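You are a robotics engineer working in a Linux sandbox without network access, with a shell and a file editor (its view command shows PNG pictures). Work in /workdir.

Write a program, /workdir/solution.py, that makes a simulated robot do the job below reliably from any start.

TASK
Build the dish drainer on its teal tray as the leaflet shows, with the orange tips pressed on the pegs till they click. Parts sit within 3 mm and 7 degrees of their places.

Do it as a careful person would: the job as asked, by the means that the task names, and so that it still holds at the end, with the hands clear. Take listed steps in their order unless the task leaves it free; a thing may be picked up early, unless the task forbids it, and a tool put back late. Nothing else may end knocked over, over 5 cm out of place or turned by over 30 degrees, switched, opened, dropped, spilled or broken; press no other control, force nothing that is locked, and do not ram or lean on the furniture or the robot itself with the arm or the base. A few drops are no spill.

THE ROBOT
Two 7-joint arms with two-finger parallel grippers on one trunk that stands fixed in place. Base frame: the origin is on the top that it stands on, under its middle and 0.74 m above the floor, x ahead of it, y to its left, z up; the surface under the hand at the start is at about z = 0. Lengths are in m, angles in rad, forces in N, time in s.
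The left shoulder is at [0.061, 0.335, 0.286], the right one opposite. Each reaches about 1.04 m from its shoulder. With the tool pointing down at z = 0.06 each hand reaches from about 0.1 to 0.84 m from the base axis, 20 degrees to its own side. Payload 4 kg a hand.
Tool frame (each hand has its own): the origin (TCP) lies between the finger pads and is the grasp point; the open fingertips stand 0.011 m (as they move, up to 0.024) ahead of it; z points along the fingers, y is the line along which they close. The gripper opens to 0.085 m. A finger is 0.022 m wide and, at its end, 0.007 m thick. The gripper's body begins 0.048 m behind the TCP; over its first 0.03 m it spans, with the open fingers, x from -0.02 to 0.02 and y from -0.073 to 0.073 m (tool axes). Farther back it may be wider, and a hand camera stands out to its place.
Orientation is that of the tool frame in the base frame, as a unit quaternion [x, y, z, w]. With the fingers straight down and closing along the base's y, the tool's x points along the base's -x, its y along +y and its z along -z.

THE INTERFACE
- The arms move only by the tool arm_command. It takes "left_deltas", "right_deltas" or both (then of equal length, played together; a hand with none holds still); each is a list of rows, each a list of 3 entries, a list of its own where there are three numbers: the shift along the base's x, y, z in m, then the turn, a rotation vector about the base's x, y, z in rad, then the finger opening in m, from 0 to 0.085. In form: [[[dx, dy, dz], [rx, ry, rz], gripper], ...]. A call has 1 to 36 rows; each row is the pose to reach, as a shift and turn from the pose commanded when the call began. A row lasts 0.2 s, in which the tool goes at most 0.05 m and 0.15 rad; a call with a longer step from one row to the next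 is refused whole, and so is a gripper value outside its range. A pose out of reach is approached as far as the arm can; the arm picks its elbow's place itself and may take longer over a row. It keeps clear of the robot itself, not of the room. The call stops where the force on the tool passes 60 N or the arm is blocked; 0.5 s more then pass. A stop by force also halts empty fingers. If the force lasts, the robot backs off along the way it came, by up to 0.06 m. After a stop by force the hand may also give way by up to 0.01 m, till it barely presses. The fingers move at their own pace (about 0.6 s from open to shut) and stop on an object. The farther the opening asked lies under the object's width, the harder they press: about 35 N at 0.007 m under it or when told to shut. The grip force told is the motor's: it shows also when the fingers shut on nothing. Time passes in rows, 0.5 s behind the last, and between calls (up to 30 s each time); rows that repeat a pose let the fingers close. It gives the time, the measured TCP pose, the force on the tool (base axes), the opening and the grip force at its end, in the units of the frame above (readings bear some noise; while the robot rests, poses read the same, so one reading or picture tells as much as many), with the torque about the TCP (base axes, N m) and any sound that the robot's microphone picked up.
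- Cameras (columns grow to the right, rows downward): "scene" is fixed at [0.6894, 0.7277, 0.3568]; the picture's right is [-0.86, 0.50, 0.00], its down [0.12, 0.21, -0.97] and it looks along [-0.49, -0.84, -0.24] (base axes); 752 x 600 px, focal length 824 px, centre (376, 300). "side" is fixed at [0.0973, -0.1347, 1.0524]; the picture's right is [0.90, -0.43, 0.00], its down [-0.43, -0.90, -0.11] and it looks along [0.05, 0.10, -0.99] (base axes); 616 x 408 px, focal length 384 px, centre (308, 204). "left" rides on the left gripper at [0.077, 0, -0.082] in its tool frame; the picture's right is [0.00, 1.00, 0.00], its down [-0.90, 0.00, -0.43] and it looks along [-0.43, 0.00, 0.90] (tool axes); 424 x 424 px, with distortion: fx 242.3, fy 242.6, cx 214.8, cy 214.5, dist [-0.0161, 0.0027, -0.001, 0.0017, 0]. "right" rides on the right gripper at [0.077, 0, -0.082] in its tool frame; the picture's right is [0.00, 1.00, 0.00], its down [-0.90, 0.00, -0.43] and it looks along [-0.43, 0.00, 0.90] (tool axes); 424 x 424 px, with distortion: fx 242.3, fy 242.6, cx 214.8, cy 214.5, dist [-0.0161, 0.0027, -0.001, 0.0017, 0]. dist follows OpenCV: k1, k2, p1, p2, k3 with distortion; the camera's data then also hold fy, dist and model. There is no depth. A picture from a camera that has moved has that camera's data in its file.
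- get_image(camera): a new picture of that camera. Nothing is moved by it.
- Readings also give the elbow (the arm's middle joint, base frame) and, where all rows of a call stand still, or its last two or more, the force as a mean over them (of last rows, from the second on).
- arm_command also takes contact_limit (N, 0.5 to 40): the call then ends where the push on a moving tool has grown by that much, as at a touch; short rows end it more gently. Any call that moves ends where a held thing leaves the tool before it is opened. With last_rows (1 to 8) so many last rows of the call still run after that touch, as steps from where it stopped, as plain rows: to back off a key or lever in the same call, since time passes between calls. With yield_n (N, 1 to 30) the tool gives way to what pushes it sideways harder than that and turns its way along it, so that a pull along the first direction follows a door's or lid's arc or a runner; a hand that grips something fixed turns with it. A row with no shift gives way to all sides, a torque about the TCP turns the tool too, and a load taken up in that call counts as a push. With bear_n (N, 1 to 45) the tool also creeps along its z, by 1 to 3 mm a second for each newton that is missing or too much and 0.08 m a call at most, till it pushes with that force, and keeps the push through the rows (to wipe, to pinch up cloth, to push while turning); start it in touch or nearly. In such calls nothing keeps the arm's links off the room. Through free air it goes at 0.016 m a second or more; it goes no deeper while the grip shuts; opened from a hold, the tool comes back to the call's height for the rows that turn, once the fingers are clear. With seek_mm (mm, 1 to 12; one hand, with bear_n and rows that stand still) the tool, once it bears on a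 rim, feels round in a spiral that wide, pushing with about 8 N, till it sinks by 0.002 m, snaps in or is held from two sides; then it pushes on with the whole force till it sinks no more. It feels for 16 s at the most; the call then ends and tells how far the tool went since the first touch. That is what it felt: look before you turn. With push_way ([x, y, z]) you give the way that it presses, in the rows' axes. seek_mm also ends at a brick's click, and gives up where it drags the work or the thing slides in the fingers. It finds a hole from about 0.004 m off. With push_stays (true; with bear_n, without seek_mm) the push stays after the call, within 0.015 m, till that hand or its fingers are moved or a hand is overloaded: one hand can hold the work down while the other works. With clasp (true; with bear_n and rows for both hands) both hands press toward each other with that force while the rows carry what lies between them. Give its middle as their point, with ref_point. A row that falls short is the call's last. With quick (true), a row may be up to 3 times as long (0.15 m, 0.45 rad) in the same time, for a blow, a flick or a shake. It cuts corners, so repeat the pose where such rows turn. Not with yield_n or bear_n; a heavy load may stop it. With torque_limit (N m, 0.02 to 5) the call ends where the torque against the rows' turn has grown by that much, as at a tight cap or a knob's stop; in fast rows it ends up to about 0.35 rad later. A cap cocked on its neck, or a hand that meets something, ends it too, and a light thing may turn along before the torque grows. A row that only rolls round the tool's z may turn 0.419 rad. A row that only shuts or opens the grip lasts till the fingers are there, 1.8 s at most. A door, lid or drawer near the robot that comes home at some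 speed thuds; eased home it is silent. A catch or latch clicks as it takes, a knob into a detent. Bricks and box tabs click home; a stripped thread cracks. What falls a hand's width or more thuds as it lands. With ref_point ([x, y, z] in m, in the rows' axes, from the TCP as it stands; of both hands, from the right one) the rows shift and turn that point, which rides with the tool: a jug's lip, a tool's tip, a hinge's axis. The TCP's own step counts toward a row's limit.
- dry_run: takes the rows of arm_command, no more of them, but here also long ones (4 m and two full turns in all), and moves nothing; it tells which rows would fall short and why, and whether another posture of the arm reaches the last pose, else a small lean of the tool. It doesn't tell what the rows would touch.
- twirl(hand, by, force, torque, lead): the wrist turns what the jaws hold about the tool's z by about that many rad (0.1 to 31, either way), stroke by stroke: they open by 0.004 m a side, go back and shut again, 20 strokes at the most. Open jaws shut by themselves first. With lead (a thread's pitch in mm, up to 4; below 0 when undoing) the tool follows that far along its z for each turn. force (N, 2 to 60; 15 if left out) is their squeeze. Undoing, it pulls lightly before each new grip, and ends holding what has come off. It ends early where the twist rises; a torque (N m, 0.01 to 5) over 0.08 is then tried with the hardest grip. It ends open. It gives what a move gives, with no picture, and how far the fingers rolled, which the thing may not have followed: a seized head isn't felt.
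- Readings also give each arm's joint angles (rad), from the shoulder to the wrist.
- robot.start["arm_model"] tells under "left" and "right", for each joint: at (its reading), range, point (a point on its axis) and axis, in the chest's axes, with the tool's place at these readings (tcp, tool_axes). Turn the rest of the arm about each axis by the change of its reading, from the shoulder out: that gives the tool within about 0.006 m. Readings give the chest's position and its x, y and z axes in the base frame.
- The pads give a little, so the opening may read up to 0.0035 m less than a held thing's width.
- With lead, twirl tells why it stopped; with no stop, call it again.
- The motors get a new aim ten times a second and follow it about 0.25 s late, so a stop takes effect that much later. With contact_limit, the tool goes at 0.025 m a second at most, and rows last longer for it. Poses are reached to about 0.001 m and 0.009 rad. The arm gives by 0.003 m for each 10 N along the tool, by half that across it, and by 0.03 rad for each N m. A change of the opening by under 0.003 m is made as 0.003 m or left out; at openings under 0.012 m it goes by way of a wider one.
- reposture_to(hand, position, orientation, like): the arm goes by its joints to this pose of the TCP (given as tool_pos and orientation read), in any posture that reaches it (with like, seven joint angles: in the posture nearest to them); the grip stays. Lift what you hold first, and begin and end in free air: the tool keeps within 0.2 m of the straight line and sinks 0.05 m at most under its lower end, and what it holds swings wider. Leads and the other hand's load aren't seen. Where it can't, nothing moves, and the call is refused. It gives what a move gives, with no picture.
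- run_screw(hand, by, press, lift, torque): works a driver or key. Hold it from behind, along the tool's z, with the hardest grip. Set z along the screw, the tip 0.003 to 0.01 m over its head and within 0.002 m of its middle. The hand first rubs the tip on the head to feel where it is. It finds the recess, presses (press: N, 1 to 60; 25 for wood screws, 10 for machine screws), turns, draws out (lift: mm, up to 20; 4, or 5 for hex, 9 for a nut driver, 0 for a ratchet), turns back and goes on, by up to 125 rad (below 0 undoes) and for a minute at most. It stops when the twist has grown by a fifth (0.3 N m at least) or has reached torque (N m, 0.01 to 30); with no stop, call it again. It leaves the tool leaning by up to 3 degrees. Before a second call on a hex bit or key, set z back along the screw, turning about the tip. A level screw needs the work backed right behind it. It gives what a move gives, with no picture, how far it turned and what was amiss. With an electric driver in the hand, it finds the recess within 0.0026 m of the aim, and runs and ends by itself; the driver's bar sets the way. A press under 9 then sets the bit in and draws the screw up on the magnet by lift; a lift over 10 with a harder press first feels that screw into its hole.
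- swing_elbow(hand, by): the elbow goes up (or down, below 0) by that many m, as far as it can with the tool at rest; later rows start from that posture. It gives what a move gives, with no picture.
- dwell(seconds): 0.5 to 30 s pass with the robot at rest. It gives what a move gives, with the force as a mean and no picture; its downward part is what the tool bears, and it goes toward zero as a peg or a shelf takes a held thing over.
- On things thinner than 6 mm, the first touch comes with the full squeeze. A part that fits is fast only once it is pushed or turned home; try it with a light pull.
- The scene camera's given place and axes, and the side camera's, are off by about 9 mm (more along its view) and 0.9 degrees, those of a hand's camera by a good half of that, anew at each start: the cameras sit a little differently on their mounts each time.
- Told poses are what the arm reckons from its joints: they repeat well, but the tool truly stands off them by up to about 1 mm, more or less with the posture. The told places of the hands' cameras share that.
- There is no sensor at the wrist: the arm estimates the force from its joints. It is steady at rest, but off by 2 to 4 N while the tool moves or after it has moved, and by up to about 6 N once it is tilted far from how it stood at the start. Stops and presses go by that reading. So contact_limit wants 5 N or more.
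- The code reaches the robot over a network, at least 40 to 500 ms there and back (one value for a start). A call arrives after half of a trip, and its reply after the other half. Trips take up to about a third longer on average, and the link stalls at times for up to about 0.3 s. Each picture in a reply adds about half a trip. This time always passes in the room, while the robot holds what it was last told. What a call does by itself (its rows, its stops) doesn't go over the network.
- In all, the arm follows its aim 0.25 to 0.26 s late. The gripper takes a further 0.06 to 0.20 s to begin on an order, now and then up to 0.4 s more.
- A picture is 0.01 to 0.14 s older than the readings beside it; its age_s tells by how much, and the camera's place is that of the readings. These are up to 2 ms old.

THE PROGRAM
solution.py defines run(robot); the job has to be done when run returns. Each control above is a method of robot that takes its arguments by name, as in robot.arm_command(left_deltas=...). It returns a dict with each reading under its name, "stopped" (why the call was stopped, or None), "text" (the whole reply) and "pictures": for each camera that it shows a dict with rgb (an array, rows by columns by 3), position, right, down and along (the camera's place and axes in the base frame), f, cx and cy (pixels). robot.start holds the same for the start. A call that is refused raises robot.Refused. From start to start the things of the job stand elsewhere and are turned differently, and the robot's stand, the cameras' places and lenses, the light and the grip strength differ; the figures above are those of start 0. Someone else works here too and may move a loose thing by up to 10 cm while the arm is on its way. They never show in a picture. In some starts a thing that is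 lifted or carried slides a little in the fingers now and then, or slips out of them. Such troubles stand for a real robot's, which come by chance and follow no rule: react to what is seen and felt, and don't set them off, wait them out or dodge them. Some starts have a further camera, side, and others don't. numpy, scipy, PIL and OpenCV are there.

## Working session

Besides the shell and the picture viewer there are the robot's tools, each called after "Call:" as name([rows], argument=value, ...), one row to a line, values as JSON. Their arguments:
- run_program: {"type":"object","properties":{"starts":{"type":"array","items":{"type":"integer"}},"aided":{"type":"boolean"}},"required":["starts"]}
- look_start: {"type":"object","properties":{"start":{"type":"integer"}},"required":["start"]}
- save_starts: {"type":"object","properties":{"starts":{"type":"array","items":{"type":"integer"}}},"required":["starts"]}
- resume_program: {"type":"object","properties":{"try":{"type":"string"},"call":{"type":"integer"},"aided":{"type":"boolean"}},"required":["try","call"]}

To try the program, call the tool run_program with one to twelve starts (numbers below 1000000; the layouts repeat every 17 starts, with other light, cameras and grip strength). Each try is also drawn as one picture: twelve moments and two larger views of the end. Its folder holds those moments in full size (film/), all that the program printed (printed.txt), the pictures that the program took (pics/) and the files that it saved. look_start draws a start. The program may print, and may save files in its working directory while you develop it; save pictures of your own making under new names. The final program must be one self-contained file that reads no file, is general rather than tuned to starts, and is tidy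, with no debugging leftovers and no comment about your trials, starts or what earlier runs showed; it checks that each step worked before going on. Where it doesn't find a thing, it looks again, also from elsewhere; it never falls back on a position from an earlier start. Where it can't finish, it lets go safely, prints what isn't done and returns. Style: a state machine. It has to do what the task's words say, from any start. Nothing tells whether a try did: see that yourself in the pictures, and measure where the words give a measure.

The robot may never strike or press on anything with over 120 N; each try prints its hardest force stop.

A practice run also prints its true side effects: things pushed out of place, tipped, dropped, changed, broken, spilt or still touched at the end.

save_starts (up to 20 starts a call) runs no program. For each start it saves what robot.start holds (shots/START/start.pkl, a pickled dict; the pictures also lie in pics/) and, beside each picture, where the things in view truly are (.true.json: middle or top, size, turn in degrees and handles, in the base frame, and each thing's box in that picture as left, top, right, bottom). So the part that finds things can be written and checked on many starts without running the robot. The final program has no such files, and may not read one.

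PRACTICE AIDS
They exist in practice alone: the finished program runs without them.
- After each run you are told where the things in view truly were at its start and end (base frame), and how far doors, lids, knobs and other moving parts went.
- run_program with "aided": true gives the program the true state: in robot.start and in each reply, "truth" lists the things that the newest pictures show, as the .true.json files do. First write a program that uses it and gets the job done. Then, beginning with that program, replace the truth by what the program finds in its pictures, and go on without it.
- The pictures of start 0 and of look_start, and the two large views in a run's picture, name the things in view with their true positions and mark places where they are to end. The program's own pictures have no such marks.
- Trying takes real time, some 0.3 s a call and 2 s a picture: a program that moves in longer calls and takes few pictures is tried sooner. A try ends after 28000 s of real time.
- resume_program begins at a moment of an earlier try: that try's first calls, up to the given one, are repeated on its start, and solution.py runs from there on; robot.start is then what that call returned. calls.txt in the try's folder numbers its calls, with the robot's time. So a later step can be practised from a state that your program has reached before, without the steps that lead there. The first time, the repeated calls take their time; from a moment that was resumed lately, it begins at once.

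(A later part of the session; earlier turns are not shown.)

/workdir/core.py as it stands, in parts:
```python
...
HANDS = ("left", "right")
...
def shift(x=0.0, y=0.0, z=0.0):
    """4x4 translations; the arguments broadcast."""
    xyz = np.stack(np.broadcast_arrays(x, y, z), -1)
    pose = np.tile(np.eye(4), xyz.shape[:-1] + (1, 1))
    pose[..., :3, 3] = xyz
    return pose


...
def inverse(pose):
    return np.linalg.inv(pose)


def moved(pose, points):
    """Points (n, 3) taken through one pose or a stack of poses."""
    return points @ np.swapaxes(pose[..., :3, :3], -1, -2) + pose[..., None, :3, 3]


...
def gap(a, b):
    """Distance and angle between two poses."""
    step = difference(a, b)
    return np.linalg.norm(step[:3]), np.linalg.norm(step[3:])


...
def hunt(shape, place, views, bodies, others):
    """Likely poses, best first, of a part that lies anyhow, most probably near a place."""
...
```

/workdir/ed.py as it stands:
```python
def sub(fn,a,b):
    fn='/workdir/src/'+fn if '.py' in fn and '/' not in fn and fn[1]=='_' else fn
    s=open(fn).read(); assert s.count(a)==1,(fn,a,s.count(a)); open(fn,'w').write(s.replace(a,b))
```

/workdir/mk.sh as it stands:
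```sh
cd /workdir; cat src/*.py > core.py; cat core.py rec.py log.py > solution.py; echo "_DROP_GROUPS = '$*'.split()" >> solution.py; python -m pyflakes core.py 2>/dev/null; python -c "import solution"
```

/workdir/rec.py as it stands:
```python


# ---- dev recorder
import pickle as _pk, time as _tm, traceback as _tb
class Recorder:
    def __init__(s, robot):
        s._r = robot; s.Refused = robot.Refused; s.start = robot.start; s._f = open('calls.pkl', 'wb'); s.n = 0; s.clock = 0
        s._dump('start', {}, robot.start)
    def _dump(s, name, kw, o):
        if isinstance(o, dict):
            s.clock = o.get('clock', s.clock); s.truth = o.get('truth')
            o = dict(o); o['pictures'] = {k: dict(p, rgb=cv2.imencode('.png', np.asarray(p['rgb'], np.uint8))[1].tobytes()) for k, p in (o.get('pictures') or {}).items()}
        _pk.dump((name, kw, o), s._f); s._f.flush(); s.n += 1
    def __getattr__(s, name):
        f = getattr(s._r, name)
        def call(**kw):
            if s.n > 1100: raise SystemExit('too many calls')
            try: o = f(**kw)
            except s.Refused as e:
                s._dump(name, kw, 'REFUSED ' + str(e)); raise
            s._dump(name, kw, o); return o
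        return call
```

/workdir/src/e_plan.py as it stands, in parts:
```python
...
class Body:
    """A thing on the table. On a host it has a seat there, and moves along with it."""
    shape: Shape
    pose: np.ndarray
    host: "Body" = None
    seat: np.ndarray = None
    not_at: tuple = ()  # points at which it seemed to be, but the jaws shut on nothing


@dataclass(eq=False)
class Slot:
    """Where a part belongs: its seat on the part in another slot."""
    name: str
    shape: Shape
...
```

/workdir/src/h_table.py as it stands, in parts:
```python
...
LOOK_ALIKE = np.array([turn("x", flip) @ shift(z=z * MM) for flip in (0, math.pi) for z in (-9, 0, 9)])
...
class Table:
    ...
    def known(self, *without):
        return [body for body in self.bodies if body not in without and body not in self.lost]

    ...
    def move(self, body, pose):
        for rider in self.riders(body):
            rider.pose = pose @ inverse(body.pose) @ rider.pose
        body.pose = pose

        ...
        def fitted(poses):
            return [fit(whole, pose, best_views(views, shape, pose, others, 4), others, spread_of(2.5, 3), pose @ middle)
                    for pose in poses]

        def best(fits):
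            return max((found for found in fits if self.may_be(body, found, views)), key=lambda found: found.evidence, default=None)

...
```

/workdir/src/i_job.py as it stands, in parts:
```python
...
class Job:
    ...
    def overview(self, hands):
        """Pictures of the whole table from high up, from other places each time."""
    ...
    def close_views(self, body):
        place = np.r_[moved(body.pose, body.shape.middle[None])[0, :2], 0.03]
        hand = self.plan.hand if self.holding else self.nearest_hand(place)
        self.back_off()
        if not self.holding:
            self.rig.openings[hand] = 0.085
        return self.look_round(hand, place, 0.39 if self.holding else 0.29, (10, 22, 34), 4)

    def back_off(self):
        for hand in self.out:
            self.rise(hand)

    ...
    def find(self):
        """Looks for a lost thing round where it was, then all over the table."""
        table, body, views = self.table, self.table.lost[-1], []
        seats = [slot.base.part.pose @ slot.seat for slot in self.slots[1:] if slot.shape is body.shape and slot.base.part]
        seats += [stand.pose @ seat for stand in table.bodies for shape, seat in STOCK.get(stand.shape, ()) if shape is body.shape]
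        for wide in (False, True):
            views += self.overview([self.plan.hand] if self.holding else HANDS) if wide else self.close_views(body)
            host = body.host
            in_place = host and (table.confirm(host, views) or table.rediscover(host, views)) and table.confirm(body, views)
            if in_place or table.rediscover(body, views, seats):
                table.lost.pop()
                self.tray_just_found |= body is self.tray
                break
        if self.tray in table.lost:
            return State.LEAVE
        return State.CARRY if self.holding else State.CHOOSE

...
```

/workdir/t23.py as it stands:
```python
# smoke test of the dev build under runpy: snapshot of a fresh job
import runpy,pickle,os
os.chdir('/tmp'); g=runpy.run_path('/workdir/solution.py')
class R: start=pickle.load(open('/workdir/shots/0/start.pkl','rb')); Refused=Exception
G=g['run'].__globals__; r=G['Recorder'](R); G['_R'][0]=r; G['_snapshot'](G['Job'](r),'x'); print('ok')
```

```bash
cd /workdir; cat fv2.py | head -30; cat src/b_kit.py | sed -n 95,251p
```

```text
# fv2.py RUN:n[:name] ... overlays from several runs
from fv import *
ims=[]; crop=800
for a in sys.argv[1:]:
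    if a.isdigit(): crop=int(a); continue
    p=a.split(':'); run=p[0] if '_' in p[0] else p[0].replace('.','_start').zfill(0); n=int(p[1])
    D=[d for d in fits(run) if d['n']==n][::-1]
    if len(p)>2: D.sort(key=lambda d:not d['name'].startswith(p[2]))
    v=getviews(run,D[0])[0]; seen=set(); items=[]
    for d in D:
        if d['name'] not in seen: items.append((d['shape'],d['result'],d['others'])); seen.add(d['name'])
    ims.append(draw(v,items,k=4,crop=crop) if crop else draw(v,items,k=2))
mont(ims,'v/m1.png',2 if len(ims)<5 else 3,0.9 if len(ims)<5 else 0.7)
        rows[:, 9:] = radius * MM, self.colour if colour is None else colour, inner
        self.edges = np.r_[self.edges, rows]

    def line(self, start, end, inward=(0, 0, 0), least=1, **look):
        way = np.subtract(end, start)
        count = max(least, round(np.linalg.norm(way) / self.spacing))
        self.samples(start + np.outer((np.arange(count) + 0.5) / count, way), way, inward, **look)

    def ring(self, pose, radius, rise, **look):
        """A circle round the pose's z; its material lies above it (rise 1) or below it (rise -1)."""
        angle = np.linspace(0, 2 * math.pi, 24, endpoint=False)
        out = np.c_[np.cos(angle), np.sin(angle), 0 * angle]
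        axes = pose[:3, :3].T
        self.samples(moved(pose, out * radius), np.cross([0, 0, 1], out) @ axes, ([0, 0, rise] - out) @ axes, **look)

    def rod(self, start, end, radius, ends=(), colour=None, outline=True, inner=False):
        """A cylinder; `ends` holds -1 where its first rim shows and 1 where its last one does."""
        way = np.subtract(end, start)
        half = np.linalg.norm(way) / 2
        pose = frame(np.add(start, end) / 2, Rotation.align_vectors([way], [[0, 0, 1]])[0].as_matrix())
        self.solid(pose, (radius, radius, half), True)
        if outline:
            self.line(start, end, radius=radius, colour=colour)
            self.line(end, start, radius=radius, colour=colour)
        for side in ends:
            self.ring(pose @ shift(z=side * half), radius, -side, colour=colour, inner=inner and side > 0)

    def block(self, low, high):
        self.solid(shift(*np.add(low, high) / 2), np.subtract(high, low) / 2)

    def walls(self, middle, half, foot, top):
        """Four walls, 3 mm thick, round a rectangle."""
        for axis, side in zip(*grid([0, 1], [-1, 1])):
            way = np.eye(2)[axis]
            self.solid(shift(*(middle + side * way * np.subtract(half, 1.5)), (foot + top) / 2),
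                       (*np.where(way, 1.5, half), (top - foot) / 2))

    def outline(self, low, high, rounding=0.0, top=False):
        """The twelve edges of a box; with `top` the upper four also count inside the outline."""
        middle, half = np.add(low, high) / 2, np.subtract(high, low) / 2 - rounding
        for axis in range(3):
            for corner in zip(*grid([-1, 1], [-1, 1])):
                out, way = np.insert(corner, axis, 0), np.eye(3)[axis]
                start, end = middle + half * (out - way), middle + half * (out + way)
                self.line(start, end, -out, 6, radius=rounding, inner=top and out[2] > 0)

    def carrying(self, riders, with_edges):
        """This shape joined with others, given as (shape, pose) pairs; a filled socket shows no rim."""
        whole = Shape(self.name, self.colour)
        whole.solids, whole.edges = self.solids, self.edges
        for shape, pose in riders:
            whole.solids += shape.solids.at(pose)
            whole.edges = whole.edges[shape.solids.at(pose).distance(whole.edges[:, :3]) > 1.8 * MM]
            if with_edges:
                rows = shape.edges.copy()
                rows[:, :9] = (rows[:, :9].reshape(-1, 3) @ pose[:3, :3].T).reshape(-1, 9)
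                rows[:, :3] += pose[:3, 3]
                whole.edges = np.r_[whole.edges, rows]
        return whole


# ---------------------------------------------------------------- the kit (mm)

HOOP_SOCKETS = (-108.5, -76.5, -44.5, -12.5)
PEG_SOCKETS = ((36, 42), (96, -42), (36, -42))
RECESS = (96.5, 25.5)


def tray_shape():
    tray = Shape("tray", TEAL, 4.0)
    tray.block((-134.5, -71.5, 0), (134.5, 71.5, 14))
    tray.walls((0, 0), (134.5, 71.5), 12, 17.5)
    tray.walls(RECESS, (31, 38), 12, 26)
    tray.outline((-135, -72, 0), (135, 72, 18), rounding=1)
    sockets = [(x, y, 30, 8, 4.3) for x in HOOP_SOCKETS for y in (-40, 40)]
    for x, y, top, outer, bore in sockets + [(x, y, 34, 10.5, 6.3) for x, y in PEG_SOCKETS]:
        tray.rod((x, y, 12), (x, y, top - 1.6), outer, outline=False)
        tray.ring(shift(x, y, top - 1.6), bore, 0, colour=DARK, inner=True)
    return tray


def hoop_shape():
    hoop = Shape("hoop", PALE)
    hoop.rod((0, -19, 84.5), (0, 19, 84.5), 6.5, ends=(-1, 1), colour=GREY)
    for side in (-1, 1):
        bend = [(0, side * (25 + 15 * math.cos(a)), 69.5 + 15 * math.sin(a)) for a in np.arange(5) * math.pi / 8]
        hoop.rod((0, side * 40, 0), bend[0], 4, ends=(-1,))
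        for start, end in zip(bend, bend[1:] + [(0, side * 20, 84.5)]):
            hoop.rod(start, end, 4)
        hoop.ring(shift(0, side * 20, 84.5) @ turn("x", -side * math.pi / 2), 4, 1, inner=True)
    return hoop


def cup_shape():
    cup = Shape("cup", PALE, 4.0)
    cup.outline((-27, -34, 0), (27, 34, 78), top=True)
    cup.block((-27, -34, 0), (27, 34, 4))
    cup.walls((0, 0), (27, 34), 0, 78)
    for side in (-1, 1):
        cup.line((side * 24, -31, 78), (side * 24, 31, 78), (side, 0, -1), inner=True)
        cup.line((-24, side * 31, 78), (24, side * 31, 78), (0, side, -1), inner=True)
    return cup


def divider_shape():
    divider = Shape("divider", YELLOW)
    divider.block((-23.3, -1.7, 0), (23.3, 1.7, 76))
    divider.outline((-23.3, -1.5, 0), (23.3, 1.5, 76), top=True)
    divider.block((-13.2, -5.2, 76), (13.2, 5.2, 93.2))
    divider.outline((-14, -6, 76), (14, 6, 94), rounding=2.5)
    return divider


def peg_shape():
    peg = Shape("peg", WOOD)
    peg.rod((0, 0, 0), (0, 0, 94.5), 6, ends=(-1, 1), inner=True)
    peg.rod((0, 0, 94.5), (0, 0, 104), 4, ends=(1,), inner=True)
    return peg


def tip_shape():
    tip = Shape("tip", ORANGE, 2.0)
    tip.rod((0, 0, 0), (0, 0, 13.5), 9.5, ends=(-1, 1))
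    tip.rod((0, 0, 13.5), (0, 0, 17), 6, ends=(1,), outline=False, inner=True)
    return tip


def stand_shape(name, half_x, half_y, height):
    stand = Shape(name, WOOD, 5.0)
    stand.block((-half_x, -half_y, 0), (half_x, half_y, height))
    stand.outline((-half_x, -half_y, 0), (half_x, half_y, height), top=True)
    return stand


def leaflet_shape():
    """A page that leans back on a prop, with its foot along x."""
    leaflet = Shape("leaflet", PAPER, 10.0)
    page = shift(0, -96, 6.5) @ turn("x", 60 * DEG)
    leaflet.solid(page @ shift(0, 148, -8), (211, 152, 8))
    leaflet.block((-211, -20, 0), (211, 96, 100))
    leaflet.block((-211, -95, -20), (211, -20, 8))
    corners = moved(page, np.array([(-211, 0, 0), (211, 0, 0), (211, 300, 0), (-211, 300, 0)], float))
    for start, end in zip(corners, np.roll(corners, -1, 0)):
        leaflet.line(start, end, corners.mean(0) - (start + end) / 2, inner=True)
    return leaflet


TRAY, HOOP, CUP, DIVIDER, PEG, TIP, LEAFLET = (
    make() for make in (tray_shape, hoop_shape, cup_shape, divider_shape, peg_shape, tip_shape, leaflet_shape))
WALL = Shape("wall", PALE)
WALL.block((0, -1000, 0), (200, 1000, 1000))
HOOP_STAND = stand_shape("hoop stand", 75, 52, 26)
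PEG_STAND = stand_shape("peg stand", 32, 90, 28)
STOCK = {
    HOOP_STAND: [(HOOP, shift(x * MM, 0, 8 * MM)) for x in (-60, -20, 20, 60)],
    PEG_STAND: [(DIVIDER, shift(0, 66 * MM, 8 * MM))] + [(PEG, shift(0, y * MM, 8 * MM)) for y in (20, -24, -68)],
}
```

View /workdir/runs/028_start53/film.png

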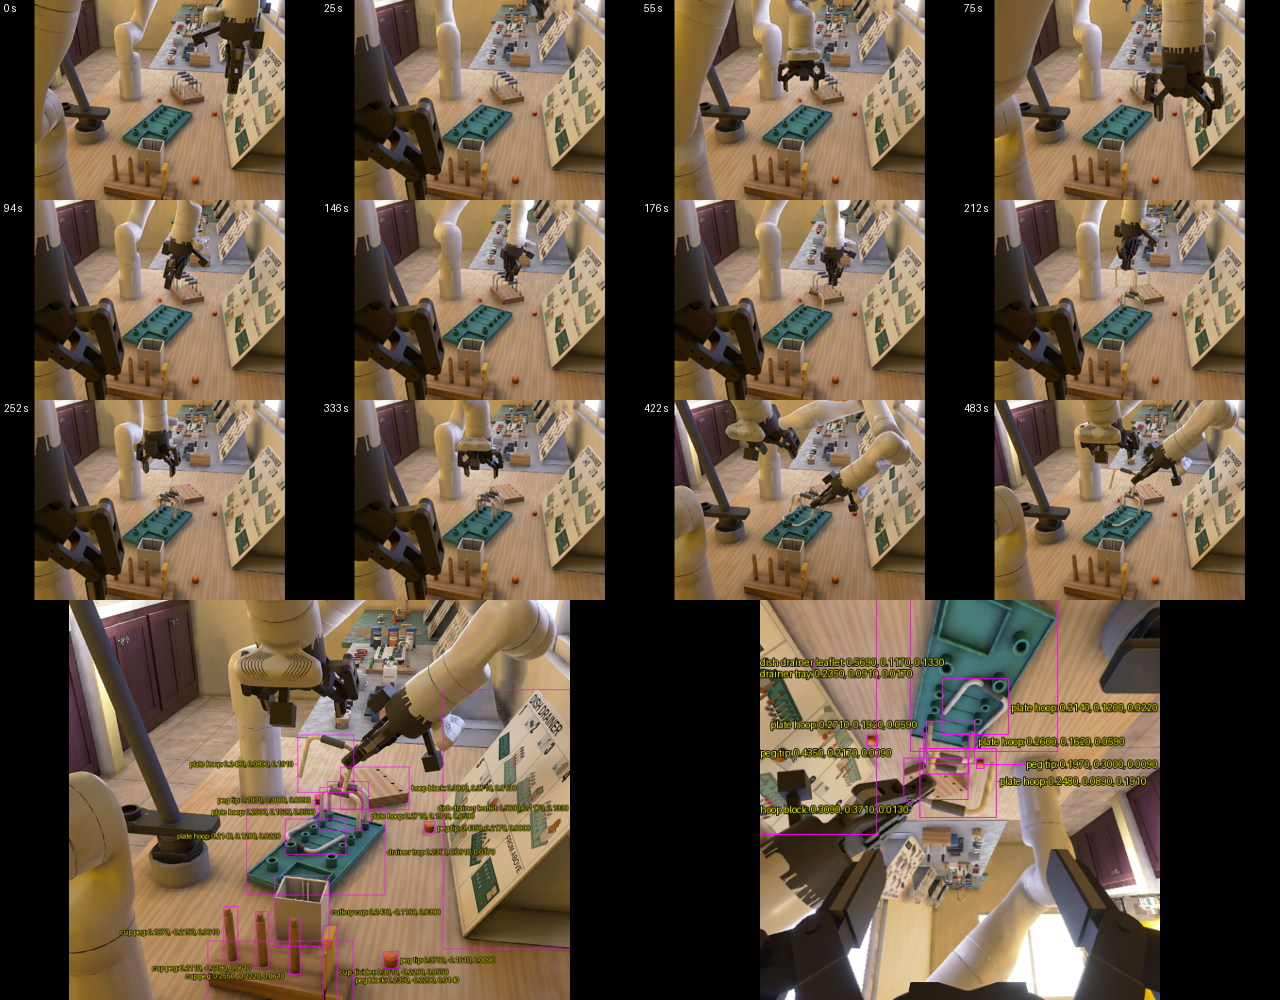

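```bash
cd /workdir; grep -n "====\|DROPPED\|rediscover\|RAISED" runs/028_start52/log.txt | cut -c1-210 | tail -14; cat t20.py; cat src/g_hunt.py
```

```text
191:     DROPPED at row 13 of 16 [329. -23. 234.]
192:  carry RAISED Blocked() line travel 1623
194:     #248 rediscover peg True v4   err [0.4 0.2 1. ] tt 12
196:  choose -> APPROACH #248 t570 cpu82.5 ==== peg 1 left  lean 23 w12 cost 6.8 at [317.  -0.  16.] tilt 11.3
220:  choose -> APPROACH #273 t650 cpu1.8 ==== peg 2 right  lean 23 w12 cost 1.5 at [ 234. -356.    9.] tilt 0.0
226:     DROPPED at row 10 of 17 [ 282. -178.  236.]
227:  carry RAISED Blocked() line travel 1623
229:     #296 rediscover peg False v4 q0.38 e40 [432. -41.   4.] t97 | q0.37 e33 [431. -45.   7.] t65 | q0.37 e32 [ 367. -150.   30.] t51  err [-67.1 -95.1 126.3] tt 0
230:     #310 rediscover peg False v10 q0.40 e47 [430. -39.   7.] t89 | q0.37 e39 [425.   4.   8.] t88 | q0.34 e30 [ 368. -156.   -0.] t68  err [-67.1 -95.1 126.3] tt 0
232:  choose -> APPROACH #310 t741 cpu0.6 ==== peg 2 right  lean 30 w12 cost 1.6 at [ 197. -379.    8.] tilt 0.1
258:     #342 rediscover peg False v4 q0.36 e33 [433. -39.   1.] t116 | q0.35 e25 [ 374. -160.   21.] t126 | q0.33 e25 [430. -43.   9.] t122  err [ 14.9 -32.1 126.3] tt 0
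259:     #356 rediscover peg False v10 q0.37 e36 [ 370. -158.    5.] t96 | q0.35 e30 [ 447. -135.    1.] t85 | q0.34 e30 [ 369. -157.    6.] t76  err [ 14.9 -32.1 126.3] tt 0
262:     #366 rediscover peg False v4 q0.39 e34 [ 446. -180.    0.] t107 | q0.35 e29 [ 443. -138.    9.] t76 | q0.34 e27 [ 440. -139.   14.] t74  err [ 14.9 -32.1 126.3] tt 0
263:     #382 rediscover peg False v10 q0.37 e35 [ 367. -158.    9.] t87 | q0.37 e33 [414.  57.  11.] t80 | q0.36 e32 [ 369. -159.    8.] t90  err [ 14.9 -32.1 126.3] tt 0
# offline rediscover on recorded finds
from fv import *
import core
ALL={s.name:s for s in (*KINDS,LEAFLET,WALL)}
def finds(run):
    f=open(f'runs/{run}/finds.pkl','rb'); L=[]
    while True:
        try: L.append(pickle.load(f))
        except Exception: return L
def scene(run,d):
    T=Table(); T.bodies=[Body(ALL[n],p) for n,p,l in d['bodies']]; T.lost=[b for b,(n,p,l) in zip(T.bodies,d['bodies']) if l]
    return T,T.bodies[d['body']],getviews(run,d)
if __name__=='__main__':
    ims=[]
    for a in sys.argv[1:]:
        p=a.split(':'); run=p[0].replace('.','_start')
        for d in finds(run):
            if len(p)>1 and d['n']!=int(p[1]): continue
            T,b,V=scene(run,d); A=[]; f0=core.fit
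            def f(*a): r=f0(*a); A.append(r); return r
            core.fit=f; t=time.time(); ok=T.rediscover(b,V,d['seats']); core.fit=f0
            tr={(tuple(np.round(np.array(t['centre'])*1000).astype(int).tolist()),t['tilt']) for v in V for t in v.all or [] if SH.get(t['name']) is b.shape}
            print(run,d['n'],b.shape.name,ok,f'{time.time()-t:.0f}s truth',tr)
            for r in sorted(A,key=lambda r:-r.evidence): print(f'   q{r.quality:.2f} e{r.evidence:.0f}',(moved(r.pose,b.shape.middle[None])[0]*1000).round(),round(math.degrees(math.acos(min(r.pose[2,2],1)))))
            ims+=[draw(v,[(b.shape,b.pose,T.solids(b))],k=2,crop=500) for v in V[:3]]
    mont(ims,'v/m1.png',3,1 if len(ims)<10 else 0.7)


# ---------------------------------------------------------------- parts that have fallen

CELL = 3 * MM
HUNT_ROUNDS = ((2000, 30, 5, 10, 3.0), (500, 60, 3, 5, 2.0), (150, 120, 1.5, 2.5, 1.2))  # kept, tries, mm, degrees, blur


def height_map(solids, ceiling):
    """For each cell of the table, the top of the solids that stay under a ceiling."""
    heights = np.zeros([round((high - low) / CELL) for low, high in WORKSPACE], np.float32)
    outlines = [Solids(pose, half, [is_round]).skin(1.0) for pose, half, is_round in zip(solids.poses, solids.halves, solids.rounds)]
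    for points in sorted(outlines, key=lambda points: points[:, 2].max()):
        if points[:, 2].max() < ceiling:
            cells = np.round((points[:, 1::-1] - (WORKSPACE[1][0], WORKSPACE[0][0])) / CELL).astype(np.int32)
            cv2.fillConvexPoly(heights, cv2.convexHull(cells), points[:, 2].max())
    return heights


def strange_edges(view, shape, bodies, others):
    """The edges in a shape's colours that neither a known body nor the table's grain accounts for.

    They come as vectors of twice their angle.
    """
    dx, dy = (cv2.Sobel(view.soft, cv2.CV_32F, *order, scale=1 / 8) for order in ((1, 0), (0, 1)))
    xx, yy, xy = (dx * dx).sum(-1), (dy * dy).sum(-1), (dx * dy).sum(-1)
    wanted = cv2.dilate(view.colours[np.unique(shape.edges[:, 10]).astype(int)].max(0), np.ones((5, 5)))
    for body in bodies:
        t = trace(view, body.shape, body.pose, others.grown(-2 * MM))
        for pixel, way in zip(view.project(body.pose, t.points), t.normals[:, ::-1] * [2.5, -2.5]):
            cv2.line(wanted, *np.round([pixel - way, pixel + way]).astype(int).tolist(), 0, 4)
    columns, rows = grid(*(np.arange(4, size, 8) for size in view.size))
    floor = view.on_level(np.c_[columns, rows], 0.0)
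    screens = view.hand + Solids(*(array[others.halves.max(1) > 0.14] for array in (others.poses, others.halves, others.rounds)))
    useless = screens.hide(view.camera()[:3, 3], floor + 0.06 * (view.camera()[:3, 3] - floor)) | (floor[:, 0] < WORKSPACE[0][0])
    wanted *= 1 - cv2.resize(useless.reshape(view.size // 8).T.astype(np.float32), tuple(view.size))
    edges = np.dstack([xx - yy, 2 * xy]) / (xx + yy + 0.06 ** 2)[..., None]
    grain = np.dstack([cv2.medianBlur(np.uint8(128 + 127 * cv2.blur(part, (5, 5))), 101) for part in np.moveaxis(edges, -1, 0)])
    return (edges - (grain.astype(np.float32) - 128) / 127) * wanted[..., None]


def agreement(edges, poses, views, fields):
    """For each pose, how well the edge samples run along the fields' edges."""
    total = np.zeros(len(poses))
    for view, strange in zip(views, fields):
        for batch in np.array_split(np.arange(len(poses)), 1 + len(poses) // 5000):
            pixels = view.project(poses[batch], edges[:, :3])
            dx, dy = np.moveaxis(unit(view.project(poses[batch], edges[:, :3] + MM * edges[:, 3:6]) - pixels), -1, 0)
            scale = view.focal[0] / np.linalg.norm(poses[batch, :3, 3] - view.told[:3, 3], axis=1)
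            values = pick(strange, pixels + np.dstack([dy, -dx]) * np.outer(scale, edges[:, 9])[..., None])
            total[batch] += (values[..., 0] * (dy * dy - dx * dx) - values[..., 1] * 2 * dx * dy).mean(1)
    return total / len(views)


def dropped(shape, spots, others, random):
    """Random poses of a shape's middle over the spots, in which it touches what is under it."""
    faces = np.array([frame([0, 0, 0], pose[:3, :3]) for pose, _ in rests(shape)])
    poses = turn("z", random.uniform(0, 2 * math.pi, len(spots))) @ faces[random.integers(len(faces), size=len(spots))]
    tilts = random.normal(size=(len(spots), 3)) * random.choice([0, 0.2, 0.7], size=(len(spots), 1))
    poses[:, :3, :3] = Rotation.from_rotvec(tilts).as_matrix() @ poses[:, :3, :3]
    poses[:, :2, 3] = spots
    skin = random.permutation(shape.skin)[:48] - shape.middle
    for batch, ceiling in zip(np.array_split(poses, 16), itertools.cycle([0.04, 0.04, 0.04, 0.135])):
        points = moved(batch, skin)
        under = pick(height_map(others, ceiling), (points[..., 1::-1] - (WORKSPACE[1][0], WORKSPACE[0][0])) / CELL)
        batch[:, 2, 3] = (under - points[..., 2]).max(1)
    return poses


def varied(poses, merits, count, quota):
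    """The best poses in their order, but no more than a quota from any one place."""
    poses = poses[np.argsort(-merits)[:40 * count]]
    cells = np.unique(np.round(poses[:, :2, 3] / 0.03), axis=0, return_inverse=True)[1]
    return poses[np.sort(np.concatenate([np.flatnonzero(cells == cell)[:quota] for cell in range(cells.max() + 1)]))[:count]]


def mouth_evidence(pose, views, others):
    """Above 0 where a cup's mouth shows as a hollow or its bottom as a plain face, below 0 for the reverse."""
    x, y = grid(np.linspace(-1, 1, 22), np.linspace(-1, 1, 29))
    shading, total = np.c_[x ** 0, x, y, x * x, y * y, x * y], 0.0
    for view, end in itertools.product(views, (1, -1)):
        points = moved(pose, CUP.middle + np.c_[21 * x, 28 * y, 39.5 * end * x ** 0] * MM)
        pixels = view.project(np.eye(4), points)
        shows = view.inside(pixels) & ~(CUP.solids.at(pose) + view.hand + others).hide(view.camera()[:3, 3], points)
        if shows.mean() > 0.4 and np.linalg.eigvalsh(np.cov(pixels[shows].T))[0] > 3 ** 2:
            light = np.log(pick(view.sharp, pixels)[shows].mean(-1) + 0.05)
            rough = light - shading[shows] @ np.linalg.lstsq(shading[shows], light, rcond=None)[0]
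            total += end * math.log(rough.std() / 0.04)
    return total


def hunt(shape, place, views, bodies, others):
    """Likely poses, best first, of a part that lies anyhow, most probably near a place."""
    if not views:
        return []
    random = np.random.default_rng(len(views))
    fields = [cv2.copyMakeBorder(strange_edges(view, shape, bodies, others)[1:-1, 1:-1], 1, 1, 1, 1, cv2.BORDER_CONSTANT)
              for view in views]

    def blurred(width):
        return [cv2.GaussianBlur(strange, (0, 0), width) for strange in fields]

    xs, ys = (np.arange(low, high, CELL) for low, high in WORKSPACE)
    cells = np.c_[(*grid(xs, ys, [0.015]),)]
    busy = sum(pick(np.linalg.norm(strange, axis=-1), view.project(np.eye(4), cells).reshape(len(xs), len(ys), 2))
               for view, strange in zip(views, blurred(2)))
    busy = cv2.GaussianBlur(busy, (0, 0), 0.3 * np.ptp(shape.skin, axis=0).max() / CELL).ravel().astype(float) ** 2
    busy *= 0.1 + np.exp(-(np.linalg.norm(cells[:, :2] - place[:2], axis=1) / 0.16) ** 2) + 1e-12
    poses = dropped(shape, random.choice(cells[:, :2], 240000, p=busy / busy.sum()), others, random)
    edges = random.permutation(shape.edges)
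    edges[:, :3] -= shape.middle
    merits = agreement(edges[:32], poses, views, blurred(4))
    for kept, tries, stride, swing, width in HUNT_ROUNDS:
        poses = varied(poses, merits, kept, kept // 25)
        steps = random.normal(size=(len(poses), tries, 6)) * spread_of(stride, swing) * np.linspace(0, 1.3, tries)[:, None]
        brood = np.array([nudged(pose, step) for pose, step in zip(poses, steps)])
        merits = agreement(edges[:64], brood.reshape(-1, 4, 4), views, blurred(width)).reshape(-1, tries)
        poses, merits = brood[np.arange(len(brood)), merits.argmax(1)], merits.max(1)
    chosen = []
    for pose in poses[np.argsort(-merits)]:
        near = [other for other in chosen if gap(pose, other)[0] < 0.04]
        if len(near) < 4 and all(gap(pose, other)[0] > 8 * MM or pose[:3, 2] @ other[:3, 2] < 0.97 for other in near):
            chosen.append(pose)
    return np.array(chosen[:14]) @ shift(*-shape.middle)
```

```bash
cd /workdir; cat src/h_table.py
```

```text
# ---------------------------------------------------------------- what is on the table

SEEN = {TRAY: 0.56, HOOP_STAND: 0.38, PEG_STAND: 0.38, LEAFLET: 0.3, HOOP: 0.44, CUP: 0.4, DIVIDER: 0.28, PEG: 0.35, TIP: 0.25}
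ON_TABLE = spread_of((3, 3, 1), (0.25, 0.25, 2.5))
LOOSE = spread_of((3, 3, 0.6), (0.5, 0.5, 2.5))
IN_SOCKET = spread_of((0.7, 0.7, 1.2), (1.5, 2, 1.5))
IN_BORE = spread_of((0.5, 0.5, 0.8), (0.7, 0.7, 1.5))
IN_STAND = spread_of((1.4, 1.4, 0.5), (3, 4, 3))
LOOK_ALIKE = np.array([turn("x", flip) @ shift(z=z * MM) for flip in (0, math.pi) for z in (-9, 0, 9)])


def look_for(whole, shape, views, others, count):
    """Fits, best first, for `count` things of a shape that stand on the table where its colour shows."""
    kind = KINDS[shape]
    mark, span = np.multiply(kind.mark, MM), 2 * math.pi / kind.turns
    reach = np.linalg.norm(shape.skin[:, :2] - mark[:2], axis=1).max()
    poses = turn("z", np.linspace(0, span, math.ceil(span / min(0.018 / reach, 0.53)), endpoint=False)) @ shift(*-mark[:2])
    spots = (spot for spot in patches(views, others, kind.colour, mark[2], kind.patch * MM)
             if shape is not TIP or is_orange_dot(spot, views, others))
    guesses = [shift(*spot[:2]) @ poses for spot in itertools.islice(spots, 4 * count)]
    return search(whole, guesses, kind.doubt * MM, views, others, spread_of((6, 6, 2), (0.7, 0.7, 5)), 3 + 2 * count)


def at_rest(shape, pose):
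    """The pose of a loose part, laid just on the table where it nearly is; a lying rod keeps its x upright."""
    if KINDS[shape].turns > 2 and abs(pose[2, 2]) < 0.9:
        pose = pose @ turn("z", math.atan2(-pose[2, 1], -pose[2, 0]))
    middle, points = moved(pose, shape.middle[None])[0], moved(pose, shape.skin)
    for rest, _ in rests(shape):
        yaw = pose[:3, :3] @ rest[:3, :3].T
        laid = shift(*middle[:2]) @ turn("z", math.atan2(yaw[1, 0] - yaw[0, 1], yaw[0, 0] + yaw[1, 1])) @ rest
        if np.linalg.norm(moved(laid, shape.skin) - points, axis=1).max() < 4 * MM:
            return laid
    return pose


def misfit(pose, seat):
    """How far a part's foot is beside and above its seat, and how much it leans there."""
    offset = inverse(seat) @ pose
    return math.hypot(*offset[:2, 3]), offset[2, 3], math.acos(min(offset[2, 2], 1))


class Table:
    """The things that have been found, and how they ride on each other."""

    def __init__(self):
        self.bodies, self.lost = [], []

    def add(self, shape, pose, host=None, seat=None):
        body = Body(shape, pose, host, seat)
        self.bodies.append(body)
        for part, place in STOCK.get(shape, ()):
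            self.add(part, pose @ place, body, place)
        return body

    def having(self, shape):
        return [body for body in self.bodies if body.shape is shape]

    def riders(self, body):
        """Everything that moves along with a body."""
        direct = [other for other in self.bodies if other.host is body]
        return direct + [rider for other in direct for rider in self.riders(other)]

    def known(self, *without):
        return [body for body in self.bodies if body not in without and body not in self.lost]

    def solids(self, *without):
        return sum((body.shape.solids.at(body.pose) for body in self.known(*without)), ROBOT_SOLIDS)

    def apart(self, body):
        """A body's shape together with its riders, and the solids of everything else."""
        riders = self.riders(body)
        whole = body.shape.carrying([(r.shape, inverse(body.pose) @ r.pose) for r in riders], body.shape in STOCK)
        return whole, self.solids(body, *riders).grown(MM)

    def move(self, body, pose):
        for rider in self.riders(body):
            rider.pose = pose @ inverse(body.pose) @ rider.pose
        body.pose = pose

    def confirm(self, body, views):
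        """Refits a body where it is believed to be; tells whether it shows there."""
        if body.host:
            spread = IN_STAND if body.host.shape in STOCK else IN_BORE if body.shape is PEG else IN_SOCKET
            expected, pivot = body.host.pose @ body.seat, None
        elif body.shape in (TRAY, LEAFLET, *STOCK):
            expected, spread, pivot = levelled(body.pose), ON_TABLE, None
        else:
            expected, spread, pivot = at_rest(body.shape, body.pose), LOOSE, shift(*moved(body.pose, body.shape.middle[None])[0])
        whole, others = self.apart(body)
        found = fit(whole, expected, views, others, spread, pivot)
        shows = found.quality > SEEN[body.shape]
        if shows:
            self.move(body, found.pose)
        return shows

    def reverse(self, body, views):
        """Turns a loose cup or peg end for end if the views show it that way round; tells whether they do."""
        middle, others = shift(*body.shape.middle), self.solids(body).grown(MM)
        turned = body.pose @ middle @ turn("x", math.pi) @ inverse(middle)
        if body.shape is PEG:
            as_it_is, other_way = (fit(PEG, pose, views, others, LOOSE, shift(*(pose @ middle)[:3, 3])) for pose in (body.pose, turned))
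            wrong = other_way.evidence > 1.2 * as_it_is.evidence + 4
        else:
            wrong = body.shape is CUP and mouth_evidence(body.pose, views, others) < 0
        if wrong:
            self.move(body, turned)
        return wrong

    def register(self, view, body):
        """Shifts a view's camera so that the view agrees with where a body is known to be."""
        whole, others = self.apart(body)
        found = fit(whole, body.pose, [view], others, ON_TABLE)
        if found.quality > SEEN[body.shape]:
            view.told = body.pose @ inverse(found.pose) @ view.told

    def discover(self, shape, views, count):
        """Adds up to `count` things of a shape that stand on the table anywhere in the views."""
        whole, added = shape.carrying(STOCK.get(shape, ()), True), []
        for found in look_for(whole, shape, views, self.solids().grown(MM), count):
            new = all(gap(found.pose, body.pose)[0] > 15 * MM for body in added)
            if new and len(added) < count and found.quality > KINDS[shape].sure:
                added.append(self.add(shape, found.pose))
        return added

    def discover_leaflets(self, views):
        """Adds the leaflets that stand along the back of the table, and the wall behind them."""
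        guesses = [shift(0.56, y) @ turn("z", np.radians(np.arange(-108, -70, 6))) for y in np.arange(-0.7, 0.5, 0.15)]
        for found in search(LEAFLET, guesses, 0.1, views, self.solids(), spread_of((8, 8, 3), (0.7, 0.7, 4)), 12):
            if found.quality > SEEN[LEAFLET] and all(gap(found.pose, body.pose)[0] > 0.4 for body in self.having(LEAFLET)):
                self.add(LEAFLET, levelled(found.pose))
        if self.having(LEAFLET) and not self.having(WALL):
            self.add(WALL, shift(max(body.pose[0, 3] for body in self.having(LEAFLET)) + 0.13))

    def may_be(self, body, found, views):
        """Whether a fit is over the table, clear of other bodies, and not a doubtful one that the jaws disproved."""
        shape, points = body.shape, moved(found.pose, body.shape.skin)
        disproved = shape.solids.at(found.pose).distance(np.reshape(body.not_at, (-1, 3))).min(initial=1.0) < 0
        least = 0.58 if disproved else max(KINDS[shape].sure, SEEN[shape] - 0.05)
        if shape is TIP and not is_orange_dot(points.mean(0), views, self.solids(body)):
            least = max(least, 0.42)
        return (found.quality > least and found.evidence > 30 and points[:, 2].min() > -5 * MM
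                and (self.solids(body, *self.riders(body)).distance(points) < -2 * MM).mean() < 0.35
                and all((shape.solids.at(other.pose).distance(points) < 2 * MM).mean() < 0.3
                        for other in self.known(body) if other.shape is shape))

    def rediscover(self, body, views, seats=()):
        """Finds a body that was moved or has fallen, maybe into one of the seats; tells whether it did."""
        shape, (whole, others), middle = body.shape, self.apart(body), shift(*body.shape.middle)

        def fitted(poses):
            return [fit(whole, pose, best_views(views, shape, pose, others, 4), others, spread_of(2.5, 3), pose @ middle)
                    for pose in poses]

        def best(fits):
            return max((found for found in fits if self.may_be(body, found, views)), key=lambda found: found.evidence, default=None)

        if shape in (TRAY, *STOCK):
            found = best(look_for(whole, shape, views, others, 1))
        else:
            found = best(fitted([*hunt(shape, body.pose[:3, 3], views, self.known(body), others), *seats]))
            found = found and best([found, *fitted(found.pose @ middle @ LOOK_ALIKE @ inverse(middle))])
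        if found:
            body.host = None
            self.move(body, at_rest(shape, found.pose))
            self.reverse(body, views)
        return bool(found)
```

```bash
cd /workdir; time python t20.py 028.52:296 | head -20
```

```text
028_start52 296 peg False 15s truth {((196, -379, 61), 0), ((367, -150, 6), 90), ((329, -27, 67), 0)}
   q0.38 e40 [432. -41.   4.] 97
   q0.37 e33 [431. -45.   7.] 65
   q0.37 e32 [ 367. -150.   30.] 51
   q0.36 e32 [430. -38.   8.] 110
   q0.33 e23 [ 365. -158.   31.] 118
   q0.34 e23 [ 375. -160.   21.] 126
   q0.33 e22 [ 443. -136.    8.] 81
   q0.37 e20 [ 449. -203.    0.] 109
   q0.33 e20 [ 381. -162.   33.] 143
   q0.32 e20 [439. -40.   1.] 121
   q0.00 e0 [328. -28.  66.] 0
   q0.00 e0 [ 197. -379.   60.] 0
   q0.24 e-1 [ 425. -120.    6.] 98
   q0.19 e-2 [ 235. -357.   62.] 2
   q0.24 e-2 [ 347. -152.   50.] 5
   q0.23 e-5 [ 341. -151.   50.] 5
   q0.23 e-6 [402. -50.  45.] 35
   q0.16 e-6 [ 272. -333.   60.] 1
   q0.10 e-39 [246. -29.  67.] 3
real	0m16.944s
user	0m16.608s
sys	0m0.509s
```

View /workdir/v/m1.png

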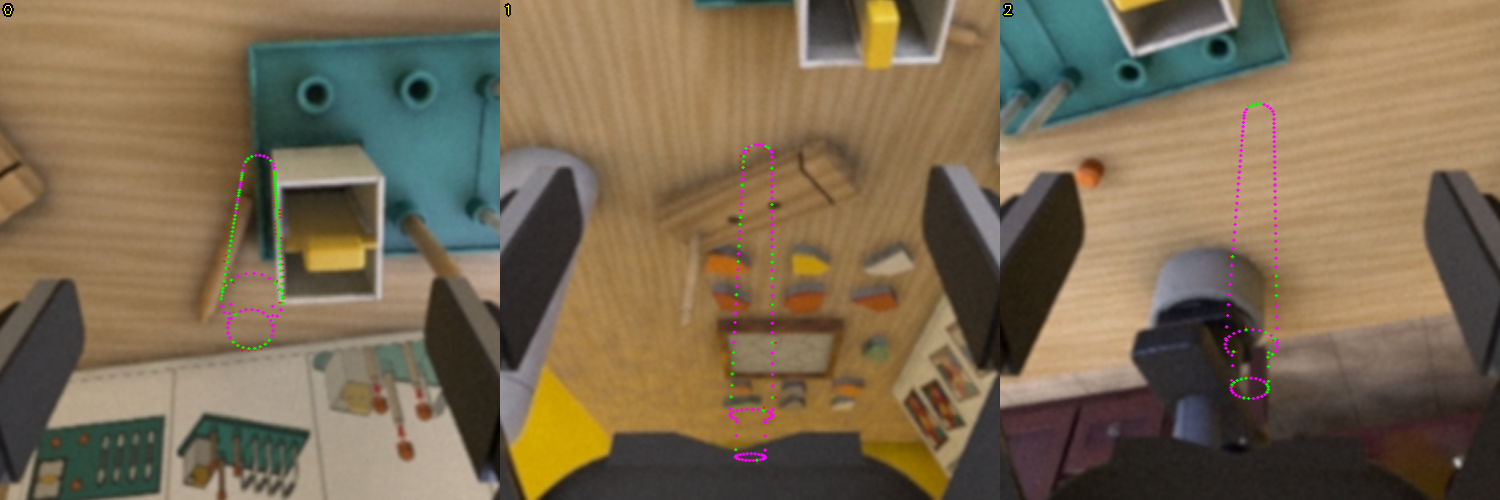

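```bash
cd /workdir; cat > /tmp/e.py <<'EOF'
from ed import sub
sub('e_plan.py', '''    not_at: tuple = ()  # points at which it seemed to be, but the jaws shut on nothing
''', '''    not_at: tuple = ()  # points at which it seemed to be, but the jaws shut on nothing
    hints: tuple = ()  # while it is lost, poses at which something resembled it

    @property
    def middle(self):
        return moved(self.pose, self.shape.middle[None])[0]
''')
sub('h_table.py', '''LOOSE, shift(*moved(body.pose, body.shape.middle[None])[0])''', '''LOOSE, shift(*body.middle)''')
sub('h_table.py', '''            found = best(fitted([*hunt(shape, body.pose[:3, 3], views, self.known(body), others), *seats]))
            found = found and best([found, *fitted(found.pose @ middle @ LOOK_ALIKE @ inverse(middle))])
''', '''            fits = fitted([*hunt(shape, body.middle, views, self.known(body), others), *seats])
            found, body.hints = best(fits), ()
            found = found and best([found, *fitted(found.pose @ middle @ LOOK_ALIKE @ inverse(middle))])
            for doubtful in sorted(fits, key=lambda doubtful: -doubtful.evidence):
                if doubtful.evidence > 15 and all(gap(doubtful.pose @ middle, hint @ middle)[0] > 0.06 for hint in body.hints):
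                    body.hints += (doubtful.pose,)
''')
sub('i_job.py', '''        place = np.r_[moved(body.pose, body.shape.middle[None])[0, :2], 0.03]
''', '''        place = np.r_[body.middle[:2], 0.03]
''')
sub('i_job.py', '''    def back_off(self):
''', '''    def searching(self, body):
        """Sets of pictures for a lost thing: round where it was, all over the table, and round what resembles it."""
        views = self.close_views(body)
        yield views
        yield views + self.overview([self.plan.hand] if self.holding else HANDS)
        for hint in body.hints[:3]:
            self.table.move(body, hint)
            yield self.close_views(body)

    def back_off(self):
''')
sub('i_job.py', '''        """Looks for a lost thing round where it was, then all over the table."""
        table, body, views = self.table, self.table.lost[-1], []
''', '''        """Looks for the thing that was lost last."""
        table, body = self.table, self.table.lost[-1]
''')
sub('i_job.py', '''        for wide in (False, True):
            views += self.overview([self.plan.hand] if self.holding else HANDS) if wide else self.close_views(body)
            host = body.host
''', '''        for views in self.searching(body):
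            host = body.host
''')
EOF
python /tmp/e.py; cat rp.py | head -30; cat r27.sh; cat res.py | head -20
```

```text
from tv import *
import sys
def calls(run):
    f=open(f'runs/{run}/calls.pkl','rb'); L=[]
    while True:
        try: n,kw,o=pickle.load(f)
        except Exception: return L
        if isinstance(o,dict):
            for p in o['pictures'].values(): p['rgb']=cv2.imdecode(np.frombuffer(p['rgb'],np.uint8),1)
        L.append((n,kw,o))
def views(run,M=None):
    M=M or {h:Mount() for h in HANDS}; V=[]; w={h:0.085 for h in HANDS}
    for i,(n,kw,o) in enumerate(calls(run)):
        if not isinstance(o,dict): continue
        for h in HANDS: w[h]=o.get(h+'_width',w[h])
        if n=='get_image':
            h=kw['camera']; v=View(o['pictures'][h],M[h],w[h]); v.h=h; v.rgb=o['pictures'][h]['rgb']; v.i=i
            v.truth=[(SH[t['name']],foot(t),t) for t in o.get('truth') or [] if t['name'] in SH]; v.all=o.get('truth'); V.append(v)
    return V,M
# r27.sh CALL "settings" groups...
n=$1; s=$2; shift; shift; sh mk.sh "$@"
python res.py 017.27 $n "$s
def _HOOK(J): J.table.having(LEAFLET)[1].pose = shift(0.5106, -0.03) @ turn('z', -88 * DEG)" choose
# res.py RUN N [python settings] : appends a resume from the last snapshot at or before my call number N
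import sys,pickle,base64
run=sys.argv[1].replace('.','_start'); f=open(f'runs/{run}/states.pkl','rb'); S=[]
while True:
    try: S.append(pickle.load(f))
    except Exception: break
n,name,slot,b=[s for s in S if s[0]<=int(sys.argv[2]) and (len(sys.argv)<5 or s[1]==sys.argv[4])][-1]
open('solution.py','a').write(f"_RESUME = ({name!r}, {base64.b64encode(b)!r}); _SEED = 1\n{sys.argv[3] if len(sys.argv)>3 else ''}\n"); print('resume',run,'call',n-1,name,slot)
```

```bash
cd /workdir; sh mk.sh; python res.py 028.52 333 "_ABORT=6" choose; python t23.py
```

```text
resume 028_start52 call 332 choose peg 2
ok
```

Call:
resume_program(try="028_start52", call=332, aided=true)

```text
start 52: the program ran to its end; ended at 1071 s after 93 calls; force stops 0; side effects: none; picture: runs/029_start52/film.png
truly, at the start (base frame, m): drainer tray middle [0.286, 0.007, 0.017], turned -88.0 degrees; plate hoop middle [0.23, 0.351, 0.053], turned -75.0 degrees; plate hoop middle [0.24, 0.312, 0.053], turned -75.0 degrees; plate hoop middle [0.25, 0.274, 0.053], turned -75.0 degrees; plate hoop middle [0.261, 0.235, 0.053], turned -75.0 degrees; cup peg middle [0.196, -0.379, 0.061], turned -58.0 degrees; cup peg middle [0.233, -0.356, 0.061], turned -58.0 degrees; cup peg middle [0.271, -0.332, 0.061], turned -58.0 degrees; cutlery cup middle [0.129, -0.196, 0.039], turned -94.0 degrees; cup divider middle [0.31, -0.308, 0.055], turned -58.0 degrees; peg tip middle [0.159, 0.047, 0.009], turned 168.0 degrees; peg tip middle [0.499, 0.188, 0.009], turned -25.0 degrees; peg tip middle [0.122, 0.167, 0.009], turned 98.0 degrees; dish drainer leaflet middle [0.554, -0.063, 0.133], turned -89.0 degrees; tile shard middle [0.405, -0.474, 0.007], turned -38.0 degrees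; peg block middle [0.254, -0.343, 0.014], turned -58.0 degrees
truly, at the end (base frame, m): drainer tray middle [0.285, 0.007, 0.017], turned -88.0 degrees; plate hoop middle [0.285, 0.021, 0.059], turned -88.0 degrees; plate hoop middle [0.284, 0.051, 0.059], turned -87.0 degrees; plate hoop middle [0.282, 0.083, 0.059], turned -88.0 degrees; plate hoop middle [0.281, 0.115, 0.059], turned -88.0 degrees; cup peg middle [0.247, -0.09, 0.067], turned 49.0 degrees; cup peg middle [0.245, -0.03, 0.067], turned -77.0 degrees; cup peg middle [0.329, -0.027, 0.067], turned 91.0 degrees; cutlery cup middle [0.315, -0.088, 0.053], turned -88.0 degrees; cup divider middle [0.314, -0.087, 0.065], turned -88.0 degrees; peg tip middle [0.159, 0.047, 0.009], turned 168.0 degrees; peg tip middle [0.499, 0.188, 0.009], turned -25.0 degrees; peg tip middle [0.122, 0.167, 0.009], turned 98.0 degrees; soap pump middle [0.385, 0.705, 0.079], turned -90.0 degrees; tile shard middle [0.215, -0.569, 0.007], turned -37.0 degrees; tile shard middle [0.306, -0.569, 0.007], turned -94.0 degrees
The dish drainer is built.
t1071 [peg 3] choose>lost peg, set down, handed
```

```bash
cd /workdir; grep -n "====\|rediscover\|RAISED\|set_down\|hand_over\|-> SET" runs/029_start52/log.txt | cut -c1-210 | tail -14; grep -n -B8 "> SET_DOWN" runs/029_start52/log.txt | cut -c1-160; grep -h -B8 "> SET_DOWN" runs/028_start54/log.txt | cut -c1-160;  grep -h  "==== peg 3" runs/028_start54/log.txt | cut -c1-160
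```

```text
2:     #10 rediscover peg False v4 q0.35 e34 [434. -48.   3.] t112 | q0.35 e30 [ 367. -151.   39.] t48 | q0.36 e27 [ 374. -160.   19.] t124  err [ 14.9 -32.1 126.3] tt 0
3:     #24 rediscover peg False v10 q0.36 e34 [ 371. -159.    9.] t107 | q0.34 e28 [432. -51.  10.] t85 | q0.33 e27 [436. -40.  -2.] t91  err [ 14.9 -32.1 126.3] tt 0
4:     #35 rediscover peg True v4   err [-0.2 -0.5  0. ] tt 90
6:  choose -> APPROACH #35 t912 cpu11.7 ==== peg 3 left ASIDE 90.0 lean -90 w12 cost 11.8 at [ 318. -133.    6.] tilt 90.0
11:  carry -> SET_DOWN #43 t959 cpu0.0 
13:  set_down -> CHOOSE #49 t976 cpu0.1 
14:  choose -> APPROACH #49 t976 cpu8.7 ==== peg 3 left ACROSS lean -75 w12 cost 7.8 at [375. 235.   6.] tilt 89.7
22:  hand_over -> CARRY #68 t1018 cpu1.1 
3-     #24 rediscover peg False v10 q0.36 e34 [ 371. -159.    9.] t107 | q0.34 e28 [432. -51.  10.] t85 | q0.33 e27 [436. -40.  -2.] t91  err [ 14.9 -32.1 126.3
4-     #35 rediscover peg True v4   err [-0.2 -0.5  0. ] tt 90
5-  find -> CHOOSE #35 t912 cpu58.6 
6-  choose -> APPROACH #35 t912 cpu11.7 ==== peg 3 left ASIDE 90.0 lean -90 w12 cost 11.8 at [ 318. -133.    6.] tilt 90.0
7-     #38 peg ok v1 q0.66 s92 d[ 0.3 -0.1 -0.2] r0.3 tilt 89.8 err [-0.  -0.8 -0.1] tt 90
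8-  approach -> GRASP #38 t948 cpu0.4 
9-     #41 peg ok v1 q0.59 s115 d[-0.1  0.3 -0.2] r0.4 tilt 89.6 err [-0.2 -0.8 -0.1] tt 90
10-  grasp -> CARRY #43 t959 cpu0.4 
11:  carry -> SET_DOWN #43 t959 cpu0.0 
  recover -> FIND #358 t793 cpu0.0 
     #367 rediscover peg True v4   err [-0.8  0.3  0. ] tt 90
  find -> CHOOSE #367 t810 cpu19.0 
  choose -> APPROACH #367 t810 cpu13.3 ==== peg 3 right ASIDE 90.0 lean -75 w12 cost 13.2 at [ 157. -125.    6.] tilt 90.0
     #370 peg ok v1 q0.62 s98 d[ 0.2 -1.  -0.3] r0.2 tilt 89.8 err [-0.6 -0.6 -0.2] tt 90
  approach -> GRASP #370 t848 cpu0.4 
     #373 peg ok v1 q0.54 s102 d[-0.3 -0.1  0.6] r0.2 tilt 90.0 err [-0.8 -0.9  0.3] tt 90
  grasp -> CARRY #375 t859 cpu0.4 
  carry -> SET_DOWN #375 t859 cpu0.0 
  choose -> APPROACH #344 t764 cpu0.6 ==== peg 3 right  lean 30 w12 cost 1.4 at [ 180. -328.    9.] tilt 0.2
  choose -> APPROACH #367 t810 cpu13.3 ==== peg 3 right ASIDE 90.0 lean -75 w12 cost 13.2 at [ 157. -125.    6.] tilt 90.0
  choose -> APPROACH #380 t873 cpu8.7 ==== peg 3 right ACROSS lean -75 w12 cost 7.8 at [ 395. -294.    6.] tilt 90.4
```

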